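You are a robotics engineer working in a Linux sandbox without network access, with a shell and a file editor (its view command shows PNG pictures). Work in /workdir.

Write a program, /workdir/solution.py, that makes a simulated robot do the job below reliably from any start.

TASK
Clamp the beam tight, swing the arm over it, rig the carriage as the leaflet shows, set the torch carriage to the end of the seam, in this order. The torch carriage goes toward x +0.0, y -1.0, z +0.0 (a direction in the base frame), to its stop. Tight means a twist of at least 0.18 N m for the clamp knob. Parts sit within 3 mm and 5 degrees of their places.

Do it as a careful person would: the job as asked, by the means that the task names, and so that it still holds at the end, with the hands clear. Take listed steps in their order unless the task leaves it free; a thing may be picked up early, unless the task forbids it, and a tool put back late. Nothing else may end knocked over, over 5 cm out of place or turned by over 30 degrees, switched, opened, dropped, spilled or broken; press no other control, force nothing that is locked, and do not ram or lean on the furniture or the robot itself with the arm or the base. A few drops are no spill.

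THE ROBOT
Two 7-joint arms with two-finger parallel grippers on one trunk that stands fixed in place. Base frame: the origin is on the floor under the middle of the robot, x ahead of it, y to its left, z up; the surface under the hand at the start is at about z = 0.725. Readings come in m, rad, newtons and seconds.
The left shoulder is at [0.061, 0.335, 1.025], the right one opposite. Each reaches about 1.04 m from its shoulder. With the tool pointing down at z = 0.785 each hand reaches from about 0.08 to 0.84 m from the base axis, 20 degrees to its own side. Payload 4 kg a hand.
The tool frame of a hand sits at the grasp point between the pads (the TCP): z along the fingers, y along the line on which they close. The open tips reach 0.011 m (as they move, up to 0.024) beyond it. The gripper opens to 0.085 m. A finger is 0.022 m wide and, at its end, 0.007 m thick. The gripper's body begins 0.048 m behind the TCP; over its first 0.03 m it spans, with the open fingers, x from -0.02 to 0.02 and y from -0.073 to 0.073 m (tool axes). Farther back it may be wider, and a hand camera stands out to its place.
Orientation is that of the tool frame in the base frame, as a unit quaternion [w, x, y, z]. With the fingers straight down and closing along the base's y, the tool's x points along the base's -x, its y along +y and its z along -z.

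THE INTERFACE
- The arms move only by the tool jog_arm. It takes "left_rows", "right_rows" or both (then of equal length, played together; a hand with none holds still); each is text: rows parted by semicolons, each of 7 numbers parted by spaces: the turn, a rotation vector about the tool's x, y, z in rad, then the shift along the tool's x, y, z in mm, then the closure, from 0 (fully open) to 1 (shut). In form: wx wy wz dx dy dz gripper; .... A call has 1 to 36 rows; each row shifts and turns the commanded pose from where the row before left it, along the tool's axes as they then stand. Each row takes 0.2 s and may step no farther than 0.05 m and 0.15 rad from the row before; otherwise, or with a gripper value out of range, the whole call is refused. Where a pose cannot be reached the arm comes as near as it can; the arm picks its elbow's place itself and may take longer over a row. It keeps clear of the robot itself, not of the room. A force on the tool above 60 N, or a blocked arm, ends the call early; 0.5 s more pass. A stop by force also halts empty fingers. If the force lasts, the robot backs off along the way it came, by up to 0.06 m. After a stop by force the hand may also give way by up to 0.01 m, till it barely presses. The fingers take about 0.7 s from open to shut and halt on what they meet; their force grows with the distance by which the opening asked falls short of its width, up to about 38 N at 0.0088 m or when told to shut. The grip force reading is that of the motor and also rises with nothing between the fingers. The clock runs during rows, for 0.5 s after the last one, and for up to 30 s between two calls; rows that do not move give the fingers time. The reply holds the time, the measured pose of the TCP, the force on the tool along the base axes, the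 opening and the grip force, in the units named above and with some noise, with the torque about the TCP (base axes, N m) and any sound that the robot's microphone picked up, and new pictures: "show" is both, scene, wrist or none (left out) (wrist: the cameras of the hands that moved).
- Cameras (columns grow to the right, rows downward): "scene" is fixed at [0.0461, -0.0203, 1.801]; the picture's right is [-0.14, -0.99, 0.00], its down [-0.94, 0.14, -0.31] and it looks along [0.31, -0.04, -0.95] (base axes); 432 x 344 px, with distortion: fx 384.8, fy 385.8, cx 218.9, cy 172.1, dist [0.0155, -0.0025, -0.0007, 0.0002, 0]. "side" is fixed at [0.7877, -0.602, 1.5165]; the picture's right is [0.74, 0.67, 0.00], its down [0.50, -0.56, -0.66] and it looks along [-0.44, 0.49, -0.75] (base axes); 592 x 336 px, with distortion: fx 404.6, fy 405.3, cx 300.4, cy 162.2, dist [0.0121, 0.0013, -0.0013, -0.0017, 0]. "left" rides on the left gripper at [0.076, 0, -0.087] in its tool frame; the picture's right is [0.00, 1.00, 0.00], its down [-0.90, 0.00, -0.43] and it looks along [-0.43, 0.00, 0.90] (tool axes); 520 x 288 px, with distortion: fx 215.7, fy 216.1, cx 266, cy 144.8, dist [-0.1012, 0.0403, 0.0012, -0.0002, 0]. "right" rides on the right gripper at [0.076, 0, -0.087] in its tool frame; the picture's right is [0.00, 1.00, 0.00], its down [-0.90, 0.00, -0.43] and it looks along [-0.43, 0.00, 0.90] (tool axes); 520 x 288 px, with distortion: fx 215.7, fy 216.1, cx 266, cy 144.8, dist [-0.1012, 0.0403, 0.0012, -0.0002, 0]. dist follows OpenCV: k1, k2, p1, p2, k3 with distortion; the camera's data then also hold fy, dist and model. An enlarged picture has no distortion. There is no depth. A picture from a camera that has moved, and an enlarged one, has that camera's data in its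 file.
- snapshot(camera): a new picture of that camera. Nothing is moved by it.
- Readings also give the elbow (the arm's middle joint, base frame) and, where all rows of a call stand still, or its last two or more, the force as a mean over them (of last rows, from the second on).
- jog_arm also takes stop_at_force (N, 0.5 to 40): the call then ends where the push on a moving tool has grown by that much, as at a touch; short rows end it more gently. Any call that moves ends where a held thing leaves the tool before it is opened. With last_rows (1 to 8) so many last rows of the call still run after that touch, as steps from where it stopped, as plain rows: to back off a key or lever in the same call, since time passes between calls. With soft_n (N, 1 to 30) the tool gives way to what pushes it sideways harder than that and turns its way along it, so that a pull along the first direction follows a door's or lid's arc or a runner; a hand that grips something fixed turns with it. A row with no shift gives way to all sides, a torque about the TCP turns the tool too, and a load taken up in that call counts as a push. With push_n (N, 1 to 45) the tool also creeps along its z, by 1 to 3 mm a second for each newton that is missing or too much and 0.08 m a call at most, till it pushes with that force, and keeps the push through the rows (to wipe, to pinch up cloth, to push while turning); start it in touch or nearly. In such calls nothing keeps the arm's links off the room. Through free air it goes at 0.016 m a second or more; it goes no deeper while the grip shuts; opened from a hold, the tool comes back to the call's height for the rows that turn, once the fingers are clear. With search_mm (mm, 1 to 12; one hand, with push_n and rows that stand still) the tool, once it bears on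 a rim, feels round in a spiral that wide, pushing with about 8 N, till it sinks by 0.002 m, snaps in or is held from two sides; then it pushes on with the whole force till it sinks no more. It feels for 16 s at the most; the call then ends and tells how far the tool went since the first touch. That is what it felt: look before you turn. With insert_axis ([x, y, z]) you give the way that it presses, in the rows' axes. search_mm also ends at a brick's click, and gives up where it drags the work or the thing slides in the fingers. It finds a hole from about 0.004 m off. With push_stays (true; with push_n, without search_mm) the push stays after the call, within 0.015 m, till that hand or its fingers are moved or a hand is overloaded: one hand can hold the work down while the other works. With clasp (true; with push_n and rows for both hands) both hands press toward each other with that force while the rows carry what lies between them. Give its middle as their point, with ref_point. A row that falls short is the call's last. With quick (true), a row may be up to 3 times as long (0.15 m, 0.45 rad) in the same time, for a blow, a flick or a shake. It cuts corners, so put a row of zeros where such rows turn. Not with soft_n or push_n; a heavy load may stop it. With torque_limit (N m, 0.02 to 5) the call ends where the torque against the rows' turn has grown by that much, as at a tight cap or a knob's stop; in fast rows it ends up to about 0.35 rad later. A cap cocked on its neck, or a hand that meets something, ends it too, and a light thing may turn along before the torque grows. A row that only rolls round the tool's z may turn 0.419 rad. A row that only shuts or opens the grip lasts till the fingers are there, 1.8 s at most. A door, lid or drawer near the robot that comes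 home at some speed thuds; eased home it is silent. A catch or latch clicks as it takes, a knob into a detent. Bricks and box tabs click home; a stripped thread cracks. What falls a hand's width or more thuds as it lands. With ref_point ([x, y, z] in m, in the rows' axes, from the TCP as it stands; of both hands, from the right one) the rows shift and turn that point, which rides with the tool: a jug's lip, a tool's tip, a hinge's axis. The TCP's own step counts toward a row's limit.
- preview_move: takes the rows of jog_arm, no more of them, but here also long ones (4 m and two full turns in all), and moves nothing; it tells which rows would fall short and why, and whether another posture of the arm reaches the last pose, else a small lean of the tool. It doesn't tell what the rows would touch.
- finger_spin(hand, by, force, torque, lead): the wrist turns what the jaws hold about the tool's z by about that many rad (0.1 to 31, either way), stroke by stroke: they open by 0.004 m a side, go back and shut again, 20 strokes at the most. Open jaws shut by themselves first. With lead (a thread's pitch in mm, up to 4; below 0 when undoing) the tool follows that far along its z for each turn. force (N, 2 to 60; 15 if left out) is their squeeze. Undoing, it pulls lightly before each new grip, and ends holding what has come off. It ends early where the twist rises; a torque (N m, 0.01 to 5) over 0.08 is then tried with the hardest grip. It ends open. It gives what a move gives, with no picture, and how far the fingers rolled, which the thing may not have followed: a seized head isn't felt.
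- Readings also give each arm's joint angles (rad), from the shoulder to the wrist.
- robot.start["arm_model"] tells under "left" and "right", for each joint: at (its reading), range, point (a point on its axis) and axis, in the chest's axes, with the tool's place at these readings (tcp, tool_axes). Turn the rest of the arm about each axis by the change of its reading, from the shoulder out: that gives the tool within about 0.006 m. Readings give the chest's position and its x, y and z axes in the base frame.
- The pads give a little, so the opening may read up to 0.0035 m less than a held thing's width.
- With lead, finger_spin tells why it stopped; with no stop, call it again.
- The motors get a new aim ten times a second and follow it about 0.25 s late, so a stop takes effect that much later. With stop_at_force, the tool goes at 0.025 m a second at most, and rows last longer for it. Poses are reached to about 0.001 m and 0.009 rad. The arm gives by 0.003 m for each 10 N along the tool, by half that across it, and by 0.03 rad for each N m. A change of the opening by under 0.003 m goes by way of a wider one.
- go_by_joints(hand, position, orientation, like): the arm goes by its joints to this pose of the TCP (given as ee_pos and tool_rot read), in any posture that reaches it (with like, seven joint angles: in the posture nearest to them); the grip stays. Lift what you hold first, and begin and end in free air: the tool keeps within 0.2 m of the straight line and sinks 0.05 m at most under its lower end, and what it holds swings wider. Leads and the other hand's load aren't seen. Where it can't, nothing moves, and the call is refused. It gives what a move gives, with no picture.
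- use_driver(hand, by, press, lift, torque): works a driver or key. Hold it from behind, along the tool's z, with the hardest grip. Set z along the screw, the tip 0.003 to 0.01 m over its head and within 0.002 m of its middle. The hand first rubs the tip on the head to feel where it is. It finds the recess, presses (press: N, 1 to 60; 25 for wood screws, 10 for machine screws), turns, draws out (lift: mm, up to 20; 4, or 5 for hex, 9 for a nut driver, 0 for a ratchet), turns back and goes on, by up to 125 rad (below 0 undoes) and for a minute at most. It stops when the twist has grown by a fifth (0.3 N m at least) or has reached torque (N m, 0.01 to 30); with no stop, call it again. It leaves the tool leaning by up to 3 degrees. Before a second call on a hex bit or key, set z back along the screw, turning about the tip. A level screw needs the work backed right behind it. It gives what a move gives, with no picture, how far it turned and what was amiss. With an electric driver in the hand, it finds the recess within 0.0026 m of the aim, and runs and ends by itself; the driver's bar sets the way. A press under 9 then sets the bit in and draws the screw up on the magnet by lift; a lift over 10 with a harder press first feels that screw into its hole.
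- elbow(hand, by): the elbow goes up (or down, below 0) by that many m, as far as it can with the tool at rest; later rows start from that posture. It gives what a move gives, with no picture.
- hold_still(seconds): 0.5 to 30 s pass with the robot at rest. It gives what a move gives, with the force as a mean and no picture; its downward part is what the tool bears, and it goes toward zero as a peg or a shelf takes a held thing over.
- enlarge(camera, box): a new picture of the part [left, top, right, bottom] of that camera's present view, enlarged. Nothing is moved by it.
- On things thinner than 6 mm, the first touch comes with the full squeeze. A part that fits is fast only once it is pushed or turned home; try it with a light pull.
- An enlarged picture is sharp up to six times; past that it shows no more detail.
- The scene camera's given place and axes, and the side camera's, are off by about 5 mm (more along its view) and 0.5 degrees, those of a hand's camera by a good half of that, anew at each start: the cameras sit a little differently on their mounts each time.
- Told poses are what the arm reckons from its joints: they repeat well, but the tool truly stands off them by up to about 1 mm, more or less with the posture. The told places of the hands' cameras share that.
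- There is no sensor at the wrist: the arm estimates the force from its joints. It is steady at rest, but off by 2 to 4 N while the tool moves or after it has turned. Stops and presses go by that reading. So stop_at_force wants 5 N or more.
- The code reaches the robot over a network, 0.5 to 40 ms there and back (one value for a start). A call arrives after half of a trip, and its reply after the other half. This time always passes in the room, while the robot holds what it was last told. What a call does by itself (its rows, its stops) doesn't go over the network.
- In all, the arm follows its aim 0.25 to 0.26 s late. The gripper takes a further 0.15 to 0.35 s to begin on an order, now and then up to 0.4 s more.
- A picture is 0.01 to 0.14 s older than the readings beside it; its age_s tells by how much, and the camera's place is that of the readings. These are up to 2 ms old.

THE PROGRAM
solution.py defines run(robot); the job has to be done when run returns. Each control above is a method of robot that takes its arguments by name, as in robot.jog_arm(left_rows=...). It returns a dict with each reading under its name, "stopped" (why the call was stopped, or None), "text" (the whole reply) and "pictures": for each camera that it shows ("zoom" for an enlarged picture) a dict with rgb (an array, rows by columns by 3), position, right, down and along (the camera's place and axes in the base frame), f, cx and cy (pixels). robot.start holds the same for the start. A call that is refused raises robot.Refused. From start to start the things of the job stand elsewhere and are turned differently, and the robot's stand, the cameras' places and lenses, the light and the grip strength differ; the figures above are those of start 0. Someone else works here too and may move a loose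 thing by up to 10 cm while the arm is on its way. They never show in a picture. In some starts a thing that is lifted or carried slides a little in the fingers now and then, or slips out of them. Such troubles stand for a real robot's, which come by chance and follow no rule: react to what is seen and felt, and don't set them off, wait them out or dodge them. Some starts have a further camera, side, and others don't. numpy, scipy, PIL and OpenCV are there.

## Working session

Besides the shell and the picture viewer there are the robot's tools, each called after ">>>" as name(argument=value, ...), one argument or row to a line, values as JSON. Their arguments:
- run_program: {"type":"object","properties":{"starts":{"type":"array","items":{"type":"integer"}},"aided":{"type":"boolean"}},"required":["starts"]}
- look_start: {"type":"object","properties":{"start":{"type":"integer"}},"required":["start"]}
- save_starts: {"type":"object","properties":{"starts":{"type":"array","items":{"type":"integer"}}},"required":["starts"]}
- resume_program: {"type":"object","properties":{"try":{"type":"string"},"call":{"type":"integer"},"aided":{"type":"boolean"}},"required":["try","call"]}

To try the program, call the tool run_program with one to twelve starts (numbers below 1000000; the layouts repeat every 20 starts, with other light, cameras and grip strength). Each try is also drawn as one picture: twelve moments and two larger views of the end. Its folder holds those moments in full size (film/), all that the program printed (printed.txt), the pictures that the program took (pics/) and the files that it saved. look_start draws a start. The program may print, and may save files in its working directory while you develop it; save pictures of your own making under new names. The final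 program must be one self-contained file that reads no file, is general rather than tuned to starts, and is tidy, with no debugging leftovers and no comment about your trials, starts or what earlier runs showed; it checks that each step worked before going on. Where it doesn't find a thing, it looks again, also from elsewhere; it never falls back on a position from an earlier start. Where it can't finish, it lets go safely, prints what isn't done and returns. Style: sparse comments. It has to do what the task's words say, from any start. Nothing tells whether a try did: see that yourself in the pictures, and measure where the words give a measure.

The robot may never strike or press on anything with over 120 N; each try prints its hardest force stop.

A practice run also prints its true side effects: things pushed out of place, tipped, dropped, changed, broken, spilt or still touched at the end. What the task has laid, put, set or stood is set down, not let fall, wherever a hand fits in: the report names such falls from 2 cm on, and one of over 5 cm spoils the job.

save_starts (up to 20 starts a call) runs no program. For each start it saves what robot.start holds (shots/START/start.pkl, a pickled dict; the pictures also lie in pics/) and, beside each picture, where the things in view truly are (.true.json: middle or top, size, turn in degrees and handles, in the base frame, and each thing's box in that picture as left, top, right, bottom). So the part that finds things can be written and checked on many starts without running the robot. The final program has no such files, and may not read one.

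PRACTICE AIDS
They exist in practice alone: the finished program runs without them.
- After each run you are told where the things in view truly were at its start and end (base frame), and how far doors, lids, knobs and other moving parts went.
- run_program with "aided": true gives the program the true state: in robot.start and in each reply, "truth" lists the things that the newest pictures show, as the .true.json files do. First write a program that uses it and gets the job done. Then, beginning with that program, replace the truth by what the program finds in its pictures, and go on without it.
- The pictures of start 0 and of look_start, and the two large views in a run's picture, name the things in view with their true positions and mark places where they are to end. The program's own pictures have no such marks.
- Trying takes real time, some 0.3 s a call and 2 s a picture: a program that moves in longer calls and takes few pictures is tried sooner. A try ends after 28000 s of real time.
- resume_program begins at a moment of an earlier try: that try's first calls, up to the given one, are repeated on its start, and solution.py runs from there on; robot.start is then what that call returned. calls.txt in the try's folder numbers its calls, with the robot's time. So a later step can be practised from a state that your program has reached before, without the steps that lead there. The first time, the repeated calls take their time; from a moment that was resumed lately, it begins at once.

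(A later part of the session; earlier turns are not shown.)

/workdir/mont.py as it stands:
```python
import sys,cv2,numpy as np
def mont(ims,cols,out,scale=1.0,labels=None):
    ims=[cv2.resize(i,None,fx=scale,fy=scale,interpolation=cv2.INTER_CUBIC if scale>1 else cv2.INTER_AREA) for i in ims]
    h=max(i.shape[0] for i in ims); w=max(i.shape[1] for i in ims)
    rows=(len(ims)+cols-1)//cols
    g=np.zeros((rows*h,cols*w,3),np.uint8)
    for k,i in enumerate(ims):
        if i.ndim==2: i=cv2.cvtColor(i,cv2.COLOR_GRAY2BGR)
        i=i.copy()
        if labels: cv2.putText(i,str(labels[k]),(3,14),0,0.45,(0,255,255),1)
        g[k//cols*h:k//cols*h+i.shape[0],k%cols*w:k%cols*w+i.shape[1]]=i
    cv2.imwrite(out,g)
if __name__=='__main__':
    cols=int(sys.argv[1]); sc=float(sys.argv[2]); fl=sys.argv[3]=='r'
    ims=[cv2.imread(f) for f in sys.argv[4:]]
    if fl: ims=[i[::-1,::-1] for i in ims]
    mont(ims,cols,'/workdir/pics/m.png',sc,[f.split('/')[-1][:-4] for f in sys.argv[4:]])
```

>>> run_program(
  starts=[6],
  aided=true,
)

```text
start 6: the program ran to its end; ended at 118 s after 98 calls; force stops 0; side effects: none; picture: runs/005_start6/film.png
truly, at the start (base frame, m): short tacked beam middle [0.341, -0.016, 0.737], turned -89.0 degrees; clamp strap middle [0.425, 0.291, 0.731], turned 82.0 degrees; clamp strap middle [0.358, -0.291, 0.731], turned 26.0 degrees; brake disc middle [0.466, 0.426, 0.73], turned -80.0 degrees; mini wire spool middle [0.662, 0.349, 0.738], turned 42.0 degrees; clamp knob middle [0.405, 0.355, 0.733], turned -42.0 degrees; clamp knob middle [0.414, -0.366, 0.733], turned 152.0 degrees; machine torch middle [0.495, -0.279, 0.798], turned -82.0 degrees; push handle middle [0.504, -0.344, 0.835], turned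 -82.0 degrees; spool cap middle [0.59, 0.294, 0.733], turned 19.0 degrees; torch carriage middle [0.561, 0.125, 0.767], slid to 0.0 (shut 0.0, open 0.22); swing arm middle [0.561, 0.065, 0.861], turned to 0.0 degrees (shut 0.0, open 90.0); torch block middle [0.499, -0.309, 0.771], turned -82.0 degrees; seam rig leaflet middle [0.732, -0.042, 0.858], turned -90.0 degrees
truly, at the end (base frame, m): short tacked beam middle [0.341, -0.016, 0.737], turned -89.0 degrees; clamp strap middle [0.425, 0.291, 0.731], turned 82.0 degrees; clamp strap middle [0.358, -0.291, 0.731], turned 26.0 degrees; brake disc middle [0.466, 0.426, 0.73], turned -80.0 degrees; mini wire spool middle [0.662, 0.349, 0.738], turned 42.0 degrees; clamp knob middle [0.405, 0.355, 0.733], turned -42.0 degrees; clamp knob middle [0.414, -0.366, 0.733], turned 152.0 degrees; machine torch middle [0.495, -0.279, 0.798], turned -82.0 degrees; push handle middle [0.504, -0.344, 0.835], turned -82.0 degrees; spool cap middle [0.59, 0.294, 0.733], turned 19.0 degrees; torch carriage middle [0.561, 0.125, 0.767], slid to 0.0 (shut 0.0, open 0.22); swing arm middle [0.561, 0.065, 0.861], turned to 0.0 degrees (shut 0.0, open 90.0); seam rig leaflet middle [0.732, -0.042, 0.858], turned -90.0 degrees; torch block middle [0.499, -0.309, 0.771], turned -82.0 degrees
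truly, parts that move: torch carriage slides from 0 (shut) to 220 (open) mm: 0 at the start, 0 to 0 on the way, 0 at the end; swing arm turns from 0 (shut) to 90 (open) degrees: 0 at the start, 0 to 0 on the way, 0 at the end
err [0.5 0.3 0.3] [-0.      0.     -0.0044] None
None [128, 0, 404, 145] 1.77 times; it has an f, cx and cy of its own
right go [ 0.5  -0.03  1.1 ] err [-0.8 -0.3  0. ] [ 0.     -0.0028 -0.0006] None
None [128, 0, 404, 144] 1.77 times; it has an f, cx and cy of its own
right go [0.53 0.   1.1 ] err [ 0.3  0.6 -0.4] [-0.004  0.002  0.   ] None
None [127, 0, 402, 145] 1.77 times; it has an f, cx and cy of its own
right go [0.461 0.07  1.01 ] err [-0.5 -0.4 -0.5] [ 0.008 -0.002 -0.006] None
None [173, 116, 359, 219] 2.72 times; it has an f, cx and cy of its own
right go [ 0.35 -0.55  1.1 ] err [-1.4 -1.3 -2.6] [-0.0037 -0.0026  0.0016] None
left go [0.44 0.16 0.92] err [-1.2 -0.6 -0.3] [-0.004  -0.0006  0.0009] None
None [163, 54, 368, 168] 2.44 times; it has an f, cx and cy of its own
left go [0.44 0.16 0.92] err [ 0.5  0.3 -0.3] [-0.0039  0.0022  0.0018] None
None [162, 53, 368, 168] 2.43 times; it has an f, cx and cy of its own
left go [0.44 0.16 0.92] err [ 0.2  0.4 -0.3] [-0.0011  0.0026 -0.0006] None
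None [163, 53, 369, 168] 2.43 times; it has an f, cx and cy of its own
left go [0.44 0.16 0.92] err [-0.3 -0.4 -0.1] [-0.0015 -0.0024 -0.0015] None
None [162, 53, 368, 167] 2.43 times; it has an f, cx and cy of its own
left go [0.44 0.16 0.92] err [ 0.2 -1.  -0.2] [ 0.      0.0028 -0.0011] None
None [163, 53, 368, 167] 2.44 times; it has an f, cx and cy of its own
left go [0.561 0.13  0.95 ] err [-0.2  1.   0.1] [ 0.0028  0.0028 -0.008 ] None
None [140, 46, 392, 186] 1.97 times; it has an f, cx and cy of its own
left go [0.5613 0.27   0.94  ] err [ 0.7 -0.1  0.1] [-0.0028  0.      0.0004] None
None [157, 160, 373, 280] 2.28 times; it has an f, cx and cy of its own
left go [0.5 0.  1.1] err [-0.7  0.8  0.9] [0. 0. 0.] None
left go [ 0.4999 -0.03    1.1   ] err [-0.6  0.6 -0.4] [-0.0028  0.0057  0.0004] None
None [128, 0, 403, 145] 1.77 times; it has an f, cx and cy of its own
left go [0.47 0.   1.1 ] err [ 0.5 -0.1  0. ] [-0.     -0.004   0.0064] None
None [127, 0, 403, 145] 1.77 times; it has an f, cx and cy of its own
left go [0.5  0.03 1.1 ] err [-0.1  0.5  0.5] [ 0.0057 -0.      0.002 ] None
None [129, 0, 404, 145] 1.77 times; it has an f, cx and cy of its own
left go [0.561 0.05  0.99 ] err [-0.6 -0.4 -1.1] [-0.0057  0.      0.002 ] None
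None [157, 54, 370, 173] 2.34 times; it has an f, cx and cy of its own
left go [0.561 0.05  0.99 ] err [ 0.2 -0.7  0.3] [ 0.004 -0.002  0.002] None
None [161, 53, 373, 171] 2.36 times; it has an f, cx and cy of its own
```

```bash
cd /workdir; head -24 runs/005_start6/printed.txt; ls runs/005_start6; python3 mont.py 4 0.85 n runs/005_start6/pics/*zoom.png runs/005_start6/pics/0[1-9]*left.png
```

```text
start 0.0 [0.45, 0.0938, 1.0942] [0.0, 0.0, 1.0, 0.0] [0.0, 0.0, 0.0] 0.0852 0.1
move100 0.9 [0.4498, 0.1939, 1.0946] [0.001, 0.0, 1.0, -0.002] [0.0, -0.6, 0.0] 0.0852 0.1
move100 2.6 [0.4504, 0.2925, 1.094] [0.0, 0.0, 1.0, 0.0] [2.2, -0.6, -0.4] 0.0852 0.0
move100 4.2 [0.4505, 0.3931, 1.0948] [0.0, 0.0, 1.0, -0.001] [1.2, -2.0, 0.1] 0.0852 0.0
zero 4.9 [0.4506, 0.3925, 1.0944] [0.0, 0.0, 1.0, 0.0] [1.6, -1.8, 0.2] 0.0852 0.0
zero 6.3 [0.4505, 0.3938, 1.0934] [0.0, 0.0, 1.0, 0.0] [1.2, -1.9, 0.2] 0.0852 0.0
zero 7.0 [0.4505, 0.3937, 1.0935] [0.0, 0.0, 1.0, 0.0] [1.1, -1.8, -0.2] 0.0852 0.0
zero 7.7 [0.4505, 0.3937, 1.0935] [0.0, 0.0, 1.0, 0.0] [1.1, -1.6, -0.3] 0.0852 0.1
g0.1 9.0 [0.4505, 0.3937, 1.0935] [0.0, 0.0, 1.0, 0.0] [1.1, -1.6, -0.4] 0.0763 0.1
g0.2 10.1 [0.4505, 0.3937, 1.0935] [0.0, 0.0, 1.0, 0.0] [1.2, -1.7, -0.6] 0.0684 0.0
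g0.3 11.2 [0.4505, 0.3937, 1.0935] [0.0, 0.0, 1.0, 0.0] [1.2, -1.6, -0.5] 0.0593 0.1
g0.4 12.3 [0.4505, 0.3937, 1.0935] [0.0, 0.0, 1.0, 0.0] [1.4, -1.7, -0.5] 0.0511 0.1
g0.5 13.4 [0.4505, 0.3937, 1.0935] [0.0, 0.0, 1.0, 0.0] [1.4, -1.6, -0.4] 0.0425 0.2
g0.6 14.5 [0.4505, 0.3937, 1.0935] [0.0, 0.0, 1.0, 0.0] [1.5, -1.7, -0.4] 0.0343 0.1
g0.7 15.6 [0.4505, 0.3937, 1.0935] [0.0, 0.0, 1.0, 0.0] [1.6, -1.5, -0.4] 0.0252 0.0
g0.8 16.7 [0.4505, 0.3937, 1.0935] [0.0, 0.0, 1.0, 0.0] [1.6, -1.4, -0.3] 0.0173 0.0
g0.9 17.8 [0.4505, 0.3937, 1.0935] [0.0, 0.0, 1.0, 0.0] [1.7, -1.6, -0.3] 0.0089 0.0
g1.0 18.9 [0.4505, 0.3937, 1.0935] [0.0, 0.0, 1.0, 0.0] [1.6, -1.5, -0.5] 0.0 29.5
open 20.7 [0.4505, 0.3937, 1.0935] [0.0, 0.0, 1.0, 0.0] [1.7, -1.7, -0.6] 0.0847 0.0
{'stopped': None, 'text': 'left hand would fall short: row 1 (row 1: joint 6, 7 at its end (1 is at the shoulder); short by 0.371 m and 0.0 rad; no clear posture reaches the last pose from here)', 'left hand would fall short': 'row 1 (row 1: joint 6, 7 at its end (1 is at the shoulder); short by 0.371 m and 0.0 rad; no clear posture reaches the last pose from here)', 'truth': [{'name': 'short tacked beam', 'centre': [0.341, -0.016, 0.737], 'size': [0.36, 0.025, 0.025], 'yaw': -89.0, 'tilt': 0, 'foot_top_z': [0.725, 0.75]}, {'name': 'clamp strap', 'centre': [0.425, 0.291, 0.731], 'size': [0.022, 0.072, 0.012], 'yaw': 82.0, 'tilt': 0, 'foot_top_z': [0.725, 0.737]}, {'name': 'clamp strap', 'centre': [0.358, -0.291, 0.731], 'size': [0.022, 0.072, 0.012], 'yaw': 26.0, 'tilt': 0, 'foot_top_z': [0.725, 0.737]}, {'name': 'brake disc', 'centre': [0.466, 0.426, 0.73], 'size': [0.04, 0.04, 0.01], 'yaw': -80.0, 'tilt': 0, 'foot_top_z': [0.725, 0.735]}, {'name': 'mini wire spool', 'centre': [0.662, 0.349, 0.738], 'size': [0.058, 0.058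, 0.026], 'yaw': 42.0, 'tilt': 0, 'foot_top_z': [0.725, 0.751]}, {'name': 'clamp knob', 'centre': [0.405, 0.355, 0.733], 'size': [0.028, 0.028, 0.017], 'yaw': -42.0, 'tilt': 0, 'foot_top_z': [0.725, 0.742]}, {'name': 'clamp knob', 'centre': [0.414, -0.366, 0.733], 'size': [0.028, 0.028, 0.017], 'yaw': 152.0, 'tilt': 0, 'foot_top_z': [0.725, 0.742]}, {'name': 'machine torch', 'centre': [0.495, -0.279, 0.798], 'size': [0.027, 0.027, 0.136], 'yaw': -82.0, 'tilt': 0, 'foot_top_z': [0.73, 0.866]}, {'name': 'push handle', 'centre': [0.504, -0.344, 0.835], 'size': [0.024, 0.024, 0.065], 'yaw': -82.0, 'tilt': 0, 'foot_top_z': [0.803, 0.868]}, {'name': 'spool cap', 'centre': [0.59, 0.294, 0.733], 'size': [0.024, 0.024, 0.016], 'yaw': 19.0, 'tilt': 0, 'foot_top_z': [0.725, 0.741]}, {'name': 'torch carriage', 'centre': [0.561, 0.125, 0.767], 'moves': 'slides', 'axis': [0.0, -1.0, 0.0], 'now': 0.0, 'shut_open': [0.0, 0.22]}, {'name': 'torch block', 'centre': [0.499, -0.309, 0.771], 'size': [0.12, 0.07, 0.093], 'yaw': -82.0, 'tilt': 0, 'foot_top_z': [0.725, 0.818]}, {'name': 'swing arm', 'centre': [0.561, 0.065, 0.861], 'handles': [[0.561, 0.05, 0.861]], 'moves': 'turns', 'axis': [0.0, 0.0, -1.0], 'pivot': [0.561, 0.11, 0.85], 'now': 0.0, 'shut_open': [0.0, 90.0]}], 'pictures': {}}
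{'stopped': None, 'text': 'every row is in reach', 'every row is in reach': '', 'truth': [{'name': 'short tacked beam', 'centre': [0.341, -0.016, 0.737], 'size': [0.36, 0.025, 0.025], 'yaw': -89.0, 'tilt': 0, 'foot_top_z': [0.725, 0.75]}, {'name': 'clamp strap', 'centre': [0.425, 0.291, 0.731], 'size': [0.022, 0.072, 0.012], 'yaw': 82.0, 'tilt': 0, 'foot_top_z': [0.725, 0.737]}, {'name': 'clamp strap', 'centre': [0.358, -0.291, 0.731], 'size': [0.022, 0.072, 0.012], 'yaw': 26.0, 'tilt': 0, 'foot_top_z': [0.725, 0.737]}, {'name': 'brake disc', 'centre': [0.466, 0.426, 0.73], 'size': [0.04, 0.04, 0.01], 'yaw': -80.0, 'tilt': 0, 'foot_top_z': [0.725, 0.735]}, {'name': 'mini wire spool', 'centre': [0.662, 0.349, 0.738], 'size': [0.058, 0.058, 0.026], 'yaw': 42.0, 'tilt': 0, 'foot_top_z': [0.725, 0.751]}, {'name': 'clamp knob', 'centre': [0.405, 0.355, 0.733], 'size': [0.028, 0.028, 0.017], 'yaw': -42.0, 'tilt': 0, 'foot_top_z': [0.725, 0.742]}, {'name': 'clamp knob', 'centre': [0.414, -0.366, 0.733], 'size': [0.028, 0.028, 0.017], 'yaw': 152.0, 'tilt': 0, 'foot_top_z': [0.725, 0.742]}, {'name': 'machine torch', 'centre': [0.495, -0.279, 0.798], 'size': [0.027, 0.027, 0.136], 'yaw': -82.0, 'tilt': 0, 'foot_top_z': [0.73, 0.866]}, {'name': 'push handle', 'centre': [0.504, -0.344, 0.835], 'size': [0.024, 0.024, 0.065], 'yaw': -82.0, 'tilt': 0, 'foot_top_z': [0.803, 0.868]}, {'name': 'spool cap', 'centre': [0.59, 0.294, 0.733], 'size': [0.024, 0.024, 0.016], 'yaw': 19.0, 'tilt': 0, 'foot_top_z': [0.725, 0.741]}, {'name': 'torch carriage', 'centre': [0.561, 0.125, 0.767], 'moves': 'slides', 'axis': [0.0, -1.0, 0.0], 'now': 0.0, 'shut_open': [0.0, 0.22]}, {'name': 'torch block', 'centre': [0.499, -0.309, 0.771], 'size': [0.12, 0.07, 0.093], 'yaw': -82.0, 'tilt': 0, 'foot_top_z': [0.725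, 0.818]}, {'name': 'swing arm', 'centre': [0.561, 0.065, 0.861], 'handles': [[0.561, 0.05, 0.861]], 'moves': 'turns', 'axis': [0.0, 0.0, -1.0], 'pivot': [0.561, 0.11, 0.85], 'now': 0.0, 'shut_open': [0.0, 90.0]}], 'pictures': {}}
left go [0.35 0.55 1.1 ] err [-0.7 -0.1  0.2] [0.0018 0.001  0.0011] None
right go [ 0.44 -0.16  0.91] err [-0.1  0.5 -0.4] [ 0.004  0.    -0.   ] None
None [159, 53, 372, 172] 2.34 times; it has an f, cx and cy of its own
calib.pkl
calls.txt
film
film.png
pics
printed.txt
solution.py
```

View /workdir/pics/m.png

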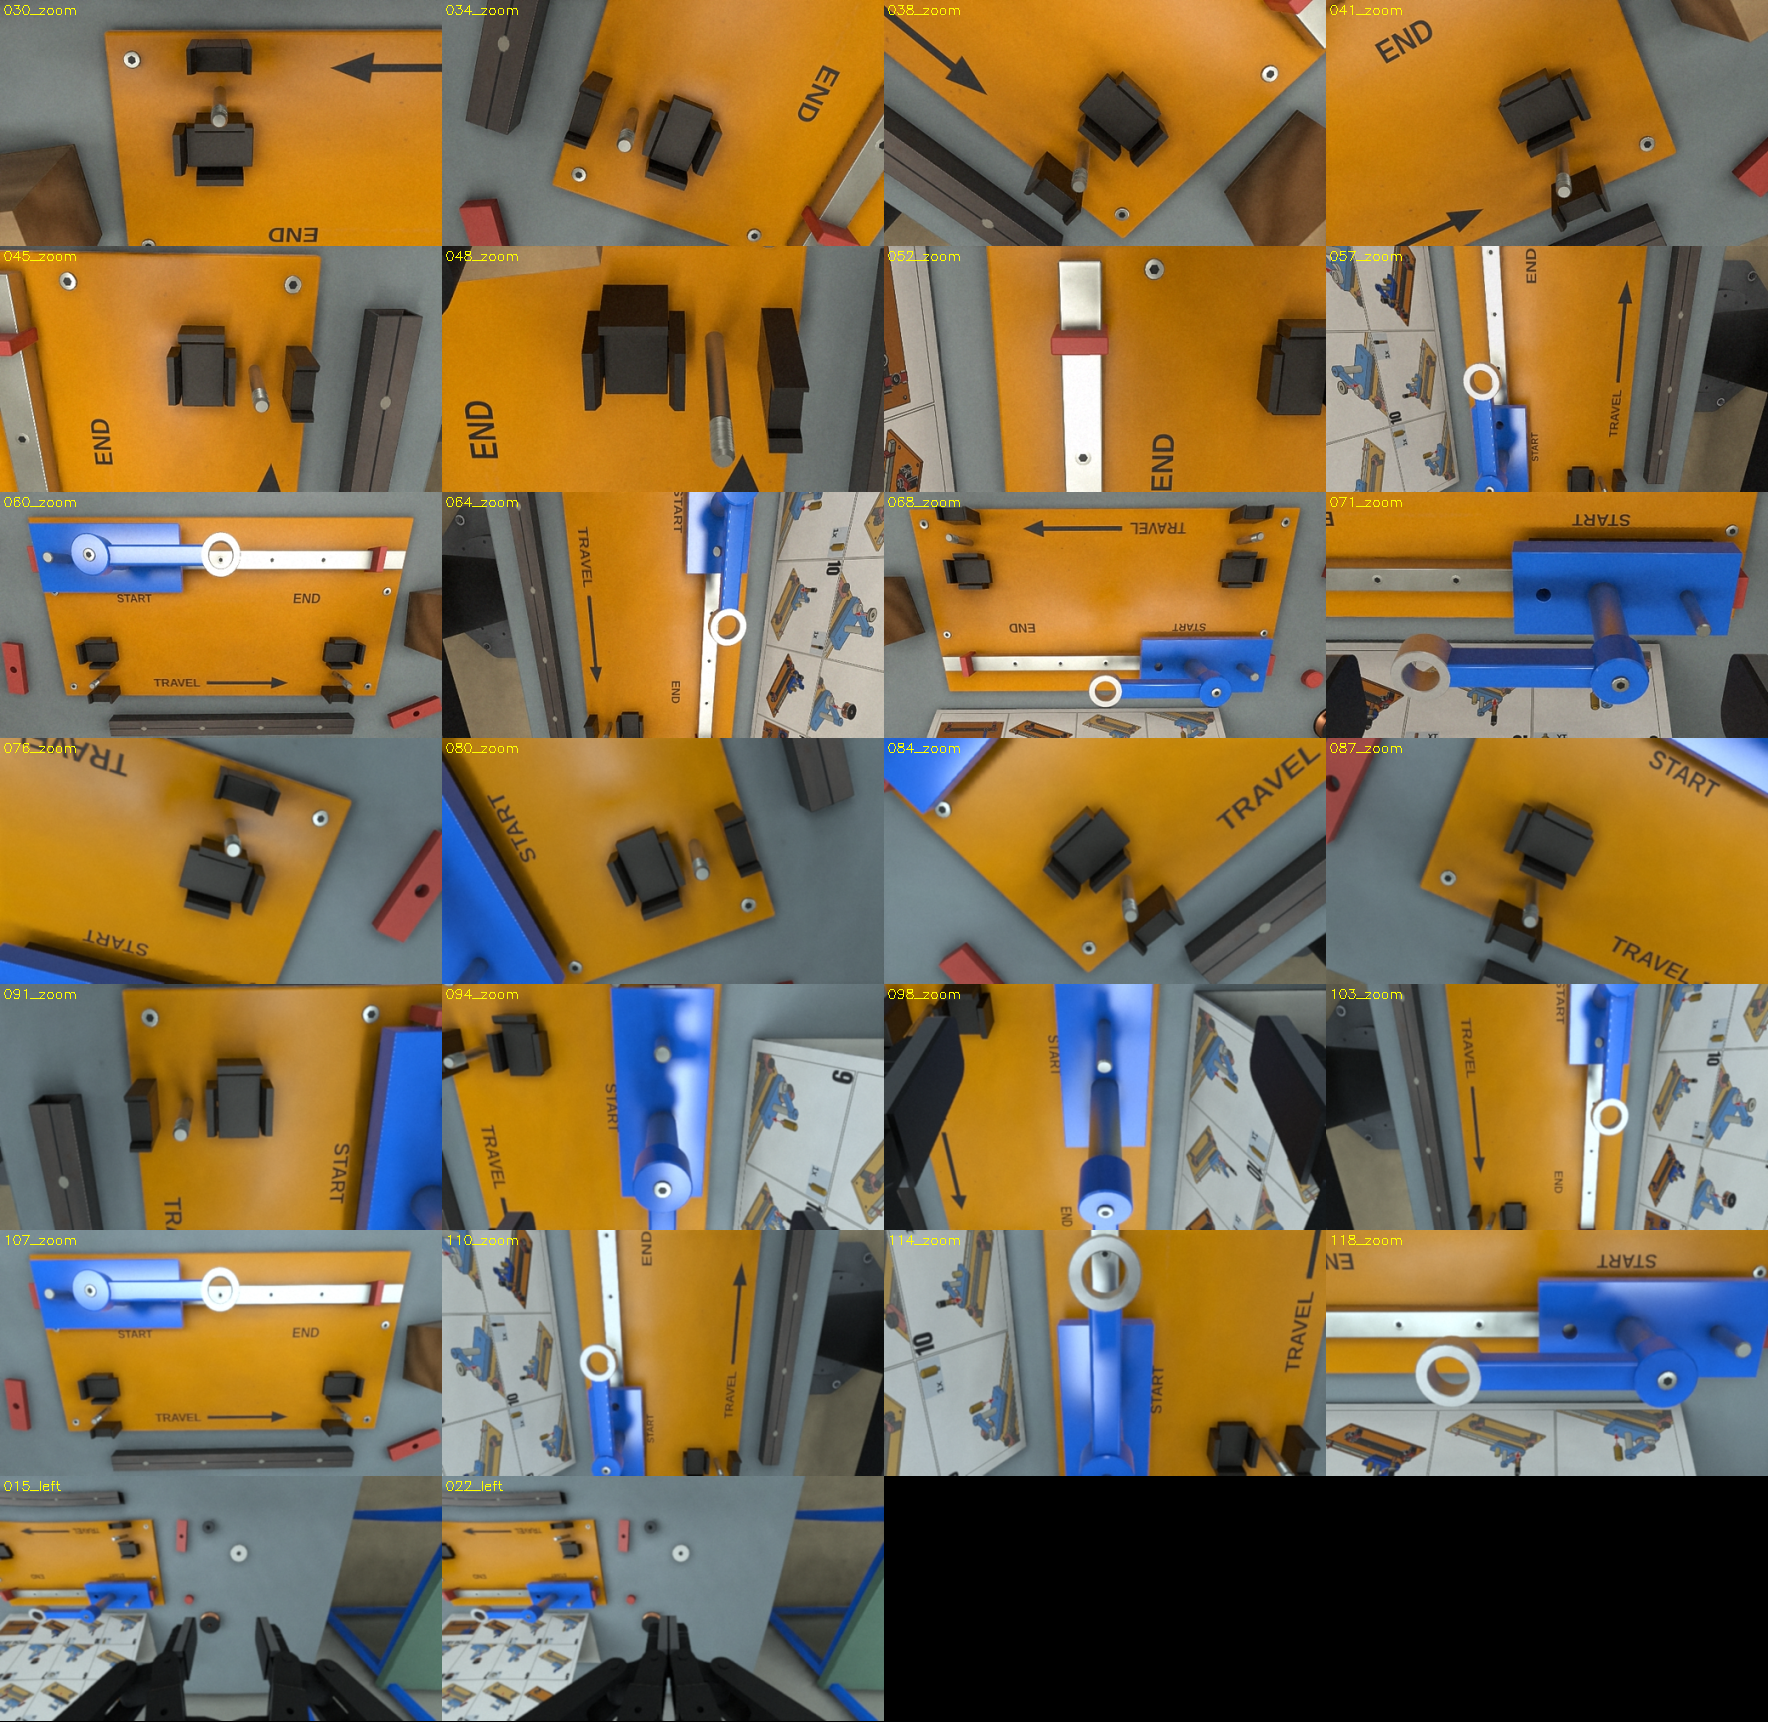

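```bash
cd /workdir; cat > geo.py <<'E'
import numpy as np, cv2, pickle
from scipy.spatial.transform import Rotation as Rot
from scipy.optimize import least_squares
from mont import mont
pics=pickle.load(open('/workdir/runs/005_start6/calib.pkl','rb'))
def pose(p,he=None):
    R=np.array([p['right'],p['down'],p['along']]).T
    u,_,v=np.linalg.svd(R); R=u@v
    c=np.array(p['position'])
    if he is not None:
        c=c+R@he[:3]; R=R@Rot.from_rotvec(he[3:6]).as_matrix()
    return c+p.get('dp',0),R
def proj(p,X,he=None):
    c,R=pose(p,he); v=(np.asarray(X)-c)@R
    return v[...,:2]/v[...,2:]*p['f']+[p['cx'],p['cy']]
def ray(p,uv,he=None):
    c,R=pose(p,he); d=R@np.array([(uv[0]-p['cx'])/p['f'],(uv[1]-p['cy'])/p['f'],1]); return c,d/np.linalg.norm(d)
def ortho(p,c,half,res,he=None):
    n=int(round(half/res)); g=np.arange(-n,n+1)*res
    X=np.stack(np.broadcast_arrays(c[0]+g[:,None],c[1]+g[None,:],c[2]),-1)
    uv=proj(p,X,he).astype(np.float32)
    return cv2.remap(p['rgb'],uv[...,0],uv[...,1],cv2.INTER_CUBIC)
def screw(p,X,he,half,res=0.0002):
    o=ortho(p,X,half+0.006,res,he)
    g=o.min(2).astype(np.float32)
    n=int(0.006/res); y,x=np.mgrid[-n:n+1,-n:n+1]*res; r=np.hypot(x,y)
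    T=cv2.GaussianBlur(((r>0.0021)&(r<0.0045)).astype(np.float32),(0,0),2)
    m=cv2.matchTemplate(g,T,cv2.TM_CCOEFF_NORMED)
    i,j=np.unravel_index(m.argmax(),m.shape)
    if m[i,j]<0.7 or min(i,j)==0 or max(i,j)==m.shape[0]-1: return None
    di=(m[i+1,j]-m[i-1,j])/2/(2*m[i,j]-m[i+1,j]-m[i-1,j]); dj=(m[i,j+1]-m[i,j-1])/2/(2*m[i,j]-m[i,j+1]-m[i,j-1])
    k=(m.shape[0]-1)/2
    uv=proj(p,np.array(X)+[(i+di-k)*res,(j+dj-k)*res,0],he)
    if min(uv)<9 or uv[0]>510 or uv[1]>279: return None
    return uv
if __name__=='__main__':
    P=np.array([[0.397,0.19,0.735],[0.397,-0.19,0.735],[0.52,0.19,0.735],[0.52,-0.19,0.735],[0.561,0.11,0.873]])
    HE={'left':np.zeros(6),'right':np.zeros(6)}
    for it,half in enumerate((0.02,0.004,0.002)):
        obs=[]
        for k,p in enumerate(pics):
            for j,X in enumerate(P):
                uv=screw(p,X,HE[p['side']],half)
                if uv is not None: obs.append((k,j,uv))
        def res(v):
            H={'left':v[:6],'right':v[6:12]}; Q=v[12:27].reshape(-1,3); D=v[27:].reshape(-1,3)
            for k,p in enumerate(pics): p['dp']=D[k]
            return np.concatenate([(proj(pics[k],Q[j],H[pics[k]['side']])-uv)/0.3 for k,j,uv in obs]+[v[:12]/np.tile([.003]*3+[.005]*3,2),v[27:]/0.0004])
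        v0=np.concatenate([HE['left'],HE['right'],P.ravel(),np.zeros(3*len(pics))])
        s=least_squares(res,v0,loss='soft_l1',x_scale=1e-3); v=s.x; r=res(v)
        HE={'left':v[:6],'right':v[6:12]}; P=v[12:27].reshape(-1,3)
        print(len(obs),np.std(r[:2*len(obs)])*.3,np.round(v[:12]*1000,2)); print(np.round(P,4))
    print(np.round(v[27:].reshape(-1,3)*1000,2).T)
    pickle.dump((HE,v[27:].reshape(-1,3)),open('he.pkl','wb'))
    for p in pics[:4]+pics[12:16]:
        c,R=pose(dict(p,dp=0)); print(np.round(p['R'].T@(c-p['p']),4),np.round((p['R'].T@R).ravel(),4))
E
python3 geo.py
```

```text
15 0.04126862783431911 [ 0.07  2.17 -1.68 -3.    2.13  4.7   0.66 -1.08  2.36 -0.56 -1.14  2.64]
[[ 0.4013  0.2097  0.7415]
 [ 0.4004 -0.2087  0.7422]
 [ 0.5261  0.2099  0.7402]
 [ 0.5251 -0.2087  0.7421]
 [ 0.561   0.1098  0.878 ]]
34 0.06119595503002412 [-0.16  2.34 -2.03 -2.49  2.83  5.91  1.14 -1.46  3.05  0.38 -1.59  3.51]
[[ 0.4011  0.2099  0.7419]
 [ 0.4003 -0.2091  0.7418]
 [ 0.5257  0.2097  0.7414]
 [ 0.5248 -0.2094  0.7419]
 [ 0.5607  0.1098  0.8781]]
34 0.060323966825069464 [-0.16  2.35 -2.03 -2.48  2.83  5.92  1.14 -1.46  3.06  0.38 -1.59  3.5 ]
[[ 0.4011  0.2099  0.7419]
 [ 0.4003 -0.2091  0.7418]
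 [ 0.5257  0.2097  0.7414]
 [ 0.5248 -0.2094  0.7419]
 [ 0.5607  0.1098  0.8781]]
[[-0.04  0.02 -0.12 -0.07  0.33  0.   -0.07 -0.    0.44  0.    0.7   0.44
  -0.   -0.16  0.01 -0.11 -0.06 -0.28  0.01 -0.   -0.15 -0.    0.   -0.34]
 [ 0.25  0.19 -0.1  -0.04 -0.12  0.   -0.27  0.   -0.15 -0.   -0.14 -0.17
   0.23  0.14 -0.03  0.05 -0.04 -0.    0.09 -0.    0.08 -0.    0.    0.05]
 [-0.05  0.06  0.04  0.03  0.03 -0.   -0.01  0.   -0.16  0.   -0.11  0.12
   0.06  0.07 -0.    0.05  0.1   0.   -0.14  0.   -0.07  0.   -0.   -0.02]]
[ 0.0772  0.0007 -0.0871] [-7.000e-04 -9.033e-01 -4.290e-01  1.000e+00 -1.100e-03  6.000e-04
 -1.100e-03 -4.290e-01  9.033e-01]
[ 0.0772 -0.0006 -0.0871] [-8.000e-04 -9.036e-01 -4.283e-01  1.000e+00 -5.000e-04 -9.000e-04
  6.000e-04 -4.283e-01  9.036e-01]
[ 0.0762 -0.0011 -0.0871] [-1.000e-04 -9.023e-01 -4.312e-01  1.000e+00  8.000e-04 -1.900e-03
  2.000e-03 -4.312e-01  9.023e-01]
[ 0.0753 -0.0002 -0.087 ] [ 1.100e-03 -9.020e-01 -4.317e-01  1.000e+00  1.000e-03  5.000e-04
  0.000e+00 -4.317e-01  9.020e-01]
[ 0.0757 -0.0004 -0.087 ] [-1.200e-03 -9.037e-01 -4.282e-01  1.000e+00 -1.500e-03  3.000e-04
 -9.000e-04 -4.282e-01  9.037e-01]
[ 0.0763 -0.0007 -0.0869] [ 0.000e+00 -9.029e-01 -4.298e-01  1.000e+00 -3.000e-04  6.000e-04
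 -6.000e-04 -4.298e-01  9.029e-01]
[ 0.0767 -0.0001 -0.0869] [-6.000e-04 -9.027e-01 -4.302e-01  1.000e+00 -1.200e-03  1.000e-03
 -1.500e-03 -4.302e-01  9.027e-01]
[ 0.0769  0.0007 -0.0869] [-1.400e-03 -9.027e-01 -4.302e-01  1.000e+00 -1.000e-03 -1.300e-03
  7.000e-04 -4.302e-01  9.027e-01]
```

```bash
cd /workdir; python3 -c "
from geo import *
HE,D=pickle.load(open('he.pkl','rb'))
CAM_R = np.array([[0, 1, 0], [-0.903, 0, -0.4297], [-0.4297, 0, 0.903]]).T
for p,d in zip(pics,D):
    c,R=pose(p); Rt=R@CAM_R.T
    print(p['side'],p['p'],np.round((c-Rt@[0.0763,0,-0.087]-p['p'])*1000,2), np.round(d*1000,2),np.round(Rot.from_matrix(Rt@p['R'].T).as_rotvec()*1000,1),p['q'])
for s in range(8):
    d=pickle.load(open(f'shots/{s}/start.pkl','rb'))
    for side in ('left','right'):
        p=d['pictures'][side];c,R=pose(p); Rt=R@CAM_R.T
        print(s,side,np.round((c-Rt@[0.0763,0,-0.087]-d[side+'_ee_pos'])*1000,2), np.round((np.array(d['arm_model'][side]['tcp'])@np.array(d['chest axes'])+d['chest position']-d[side+'_ee_pos'])*1000,2),d['chest position'])
"; cat runs/005_start6/pics/015_left.json
```

```text
right [ 0.4399 -0.1597  0.9101] [-0.99  0.76 -0.01] [-0.04  0.25 -0.05] [ 1.1  0.7 -0.7] [-0.291, 0.696, -1.14, 1.794, 0.703, 1.124, 2.051]
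right [ 0.4404 -0.1598  0.9105] [-1.07  0.67  0.02] [0.02 0.19 0.06] [ 1.2  1.2 -0.8] [-0.138, 0.548, -0.815, 1.792, 0.461, 1.005, 1.084]
right [ 0.4401 -0.1596  0.9092] [-0.98  0.79  0.21] [-0.12 -0.1   0.04] [ 0.4  2.6 -0.1] [0.056, 0.466, -0.506, 1.803, 0.269, 0.944, 0.059]
right [ 0.4407 -0.1598  0.9103] [-1.01  0.61  0.2 ] [-0.07 -0.04  0.03] [1.  2.  1.1] [0.278, 0.419, -0.19, 1.812, 0.094, 0.918, -0.965]
right [ 0.439  -0.1608  0.9102] [-0.93  0.98  0.16] [ 0.33 -0.12  0.03] [0.7 0.6 0.8] [0.483, 0.401, 0.089, 1.829, -0.044, 0.908, -1.929]
right [ 0.4403 -0.2992  0.9006] [-0.93  0.49 -0.12] [ 0.  0. -0.] [ 1.   0.8 -0.1] [0.164, 0.353, 0.113, 1.95, -0.052, 0.84, -1.59]
right [ 0.5503 -0.1599  0.9691] [-0.48  0.67 -0.14] [-0.07 -0.27 -0.01] [ 0.8  2.6 -0. ] [0.391, 0.559, 0.101, 1.347, -0.058, 1.241, -1.854]
right [0.5001 0.0299 1.0998] [-1.05  0.76  0.15] [-0.  0.  0.] [ 0.7  2.5 -0.2] [0.717, 0.663, 0.094, 0.737, -0.061, 1.745, -2.222]
right [4.705e-01 7.000e-04 1.100e+00] [-0.7   0.58  0.28] [ 0.44 -0.15 -0.16] [-0.8  2.3  0.1] [0.555, 0.548, -0.25, 0.96, 0.129, 1.648, -0.757]
right [ 0.4992 -0.0304  1.1003] [-0.49  0.69 -0.03] [ 0. -0.  0.] [-2.2  0.2 -0.4] [0.349, 0.602, -0.555, 0.927, 0.307, 1.682, 0.78]
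right [5.3030e-01 5.0000e-04 1.0998e+00] [-0.89  0.63  0.02] [ 0.7  -0.14 -0.11] [-1.3  1.1 -0.7] [0.358, 0.782, -0.836, 0.682, 0.569, 1.824, 2.276]
right [0.4608 0.0695 1.0102] [-0.82  0.44 -0.22] [ 0.44 -0.17  0.12] [ 1.   0.3 -1.1] [0.426, 0.785, -0.857, 1.026, 0.567, 1.545, 2.018]
left [0.4392 0.1596 0.9198] [ 0.59 -0.23 -0.15] [-0.    0.23  0.06] [ 0.4  1.8 -1.2] [-0.15, 0.538, -0.84, 1.784, 0.463, 1.031, 1.976]
left [0.4404 0.1601 0.9196] [ 0.64 -0.23 -0.06] [-0.16  0.14  0.07] [0.3 0.6 0. ] [-0.009, 0.471, -0.602, 1.784, 0.311, 0.986, 1.23]
left [0.4403 0.1605 0.9197] [ 0.31 -0.24 -0.05] [ 0.01 -0.03 -0.  ] [-0.7  1.4 -0.7] [0.199, 0.414, -0.297, 1.798, 0.141, 0.949, 0.188]
left [0.4398 0.1597 0.9198] [ 0.71 -0.21 -0.07] [-0.11  0.05  0.05] [ 0.4  0.8 -1.4] [0.412, 0.394, -0.007, 1.803, 0.002, 0.944, -0.876]
left [0.4401 0.1594 0.9198] [ 0.43  0.03 -0.12] [-0.06 -0.04  0.1 ] [-2.6  1.9  1. ] [0.607, 0.396, 0.257, 1.808, -0.119, 0.953, -1.859]
left [0.5607 0.1309 0.9503] [ 0.46 -0.07 -0.12] [-0.28 -0.    0.  ] [ 0.1  1.1 -0.7] [0.525, 0.621, 0.265, 1.309, -0.161, 1.232, -1.831]
left [0.562  0.27   0.9401] [ 0.42 -0.2  -0.28] [ 0.01  0.09 -0.14] [-0.5  0.8 -0.5] [0.293, 0.555, 0.284, 1.47, -0.161, 1.138, -1.552]
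left [ 0.4996 -0.0292  1.1005] [ 0.68 -0.36  0.03] [-0. -0.  0.] [-1.6  0.5 -1.2] [0.777, 0.656, 0.25, 0.756, -0.154, 1.738, -2.173]
left [ 4.705e-01 -2.000e-04  1.100e+00] [ 0.51 -0.39 -0.17] [-0.15  0.08 -0.07] [ 0.5  1.6 -0.1] [0.641, 0.538, -0.068, 0.962, 0.033, 1.646, -0.691]
left [0.4999 0.0304 1.1007] [ 0.78  0.04 -0.37] [-0. -0.  0.] [ 0.4  1.7 -1.7] [0.419, 0.572, -0.386, 0.937, 0.209, 1.66, 0.846]
left [0.5594 0.0492 0.9888] [ 0.67 -0.2  -0.12] [ 0.  0. -0.] [ 1.1  1.9 -0.1] [0.34, 0.712, -0.363, 1.051, 0.234, 1.422, 0.916]
left [0.561  0.0491 0.9907] [ 0.72 -0.21 -0.3 ] [-0.34  0.05 -0.02] [ 0.4  0.7 -0.6] [0.192, 0.78, -0.731, 1.044, 0.49, 1.471, 2.33]
0 left [-0.68 -0.41 -0.09] [ 0.07  0.02 -0.1 ] [0.0002, -0.0001, 1.0246]
0 right [0.87 0.07 0.06] [ 0.13 -0.03 -0.1 ] [0.0002, -0.0001, 1.0246]
1 left [ 0.51  0.99 -0.09] [-0.15  0.08  0.  ] [-0.0002, 0.0, 1.0249]
1 right [-1.12 -0.71  0.36] [-0.31 -0.1   0.2 ] [-0.0002, 0.0, 1.0249]
2 left [ 0.69  0.36 -0.03] [-0.22 -0.02  0.1 ] [-0.0, -0.0, 1.025]
2 right [-1.29 -0.55  0.01] [ 0.06 -0.19  0.1 ] [-0.0, -0.0, 1.025]
3 left [-0.56  0.09  0.02] [-0.1  0.1  0. ] [-0.0001, 0.0001, 1.0248]
3 right [ 0.71 -0.62  0.1 ] [-0.2  0.  -0.2] [-0.0001, 0.0001, 1.0248]
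4 left [-0.12 -1.24 -0.05] [ 0.  -0.2 -0.1] [0.0001, -0.0001, 1.0247]
4 right [0.61 1.08 0.29] [-0.1 -0.1 -0.1] [0.0001, -0.0001, 1.0247]
5 left [ 0.67  0.6  -0.33] [ 0.1  0.  -0.2] [0.0001, 0.0001, 1.0247]
5 right [-1.26 -0.08  0.14] [ 0.1 -0.  -0.2] [0.0001, 0.0001, 1.0247]
6 left [ 0.2  -0.39 -0.49] [-0.04 -0.02 -0.  ] [0.0001, 0.0001, 1.025]
6 right [-0.65  0.51 -0.06] [0.23 0.18 0.2 ] [0.0001, 0.0001, 1.025]
7 left [ 0.51  0.51 -0.39] [-0.05 -0.02 -0.2 ] [0.0, 0.0001, 1.0248]
7 right [-1.3  -0.33  0.19] [-0.23  0.02  0.1 ] [0.0, 0.0001, 1.0248]
{"position": [0.3747, 0.3934, 1.1802], "right": [0.0, 1.0, -0.0001], "down": [0.9034, 0.0001, 0.4288], "along": [0.4288, -0.0002, -0.9034], "f": 215.7, "cx": 266.0, "cy": 144.8, "fy": 216.1, "dist": [-0.1012, 0.0403, 0.0012, -0.0002, 0], "model": "radial", "age_s": 0.128}
```

```bash
cd /workdir; cat > tri.py <<'E'
from geo import *
HE,D=pickle.load(open('he.pkl','rb'))
for p,d in zip(pics,D): p['dp']=d
def tri(obs,name=''):
    A=np.zeros((3,3));b=np.zeros(3)
    for k,u,v in obs:
        c,d=ray(pics[k],(u,v),HE[pics[k]['side']]); M=np.eye(3)-np.outer(d,d); A+=M;b+=M@c
    X=np.linalg.solve(A,b)
    print(name,np.round((X-[0.5,0,0.725])*1000,1),np.round([np.linalg.norm(proj(pics[k],X,HE[pics[k]['side']])-(u,v)) for k,u,v in obs],1))
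    return X
def crop(k,x0,y0,w,h,s=4):
    im=pics[k]['rgb'][y0:y0+h,x0:x0+w,::-1]
    im=(255*(im/255.)**0.6).astype(np.uint8)
    im=cv2.resize(im,None,fx=s,fy=s,interpolation=cv2.INTER_CUBIC)
    return im
if __name__=='__main__':
    mont([crop(4,180,70,220,150),crop(5,150,30,290,240,3),crop(0,180,30,150,200),crop(1,130,70,220,160)],2,'pics/m.png')
    print(cv2.imread('pics/m.png').shape)
E
python3 tri.py
```

```text
(1600, 1760, 3)
```

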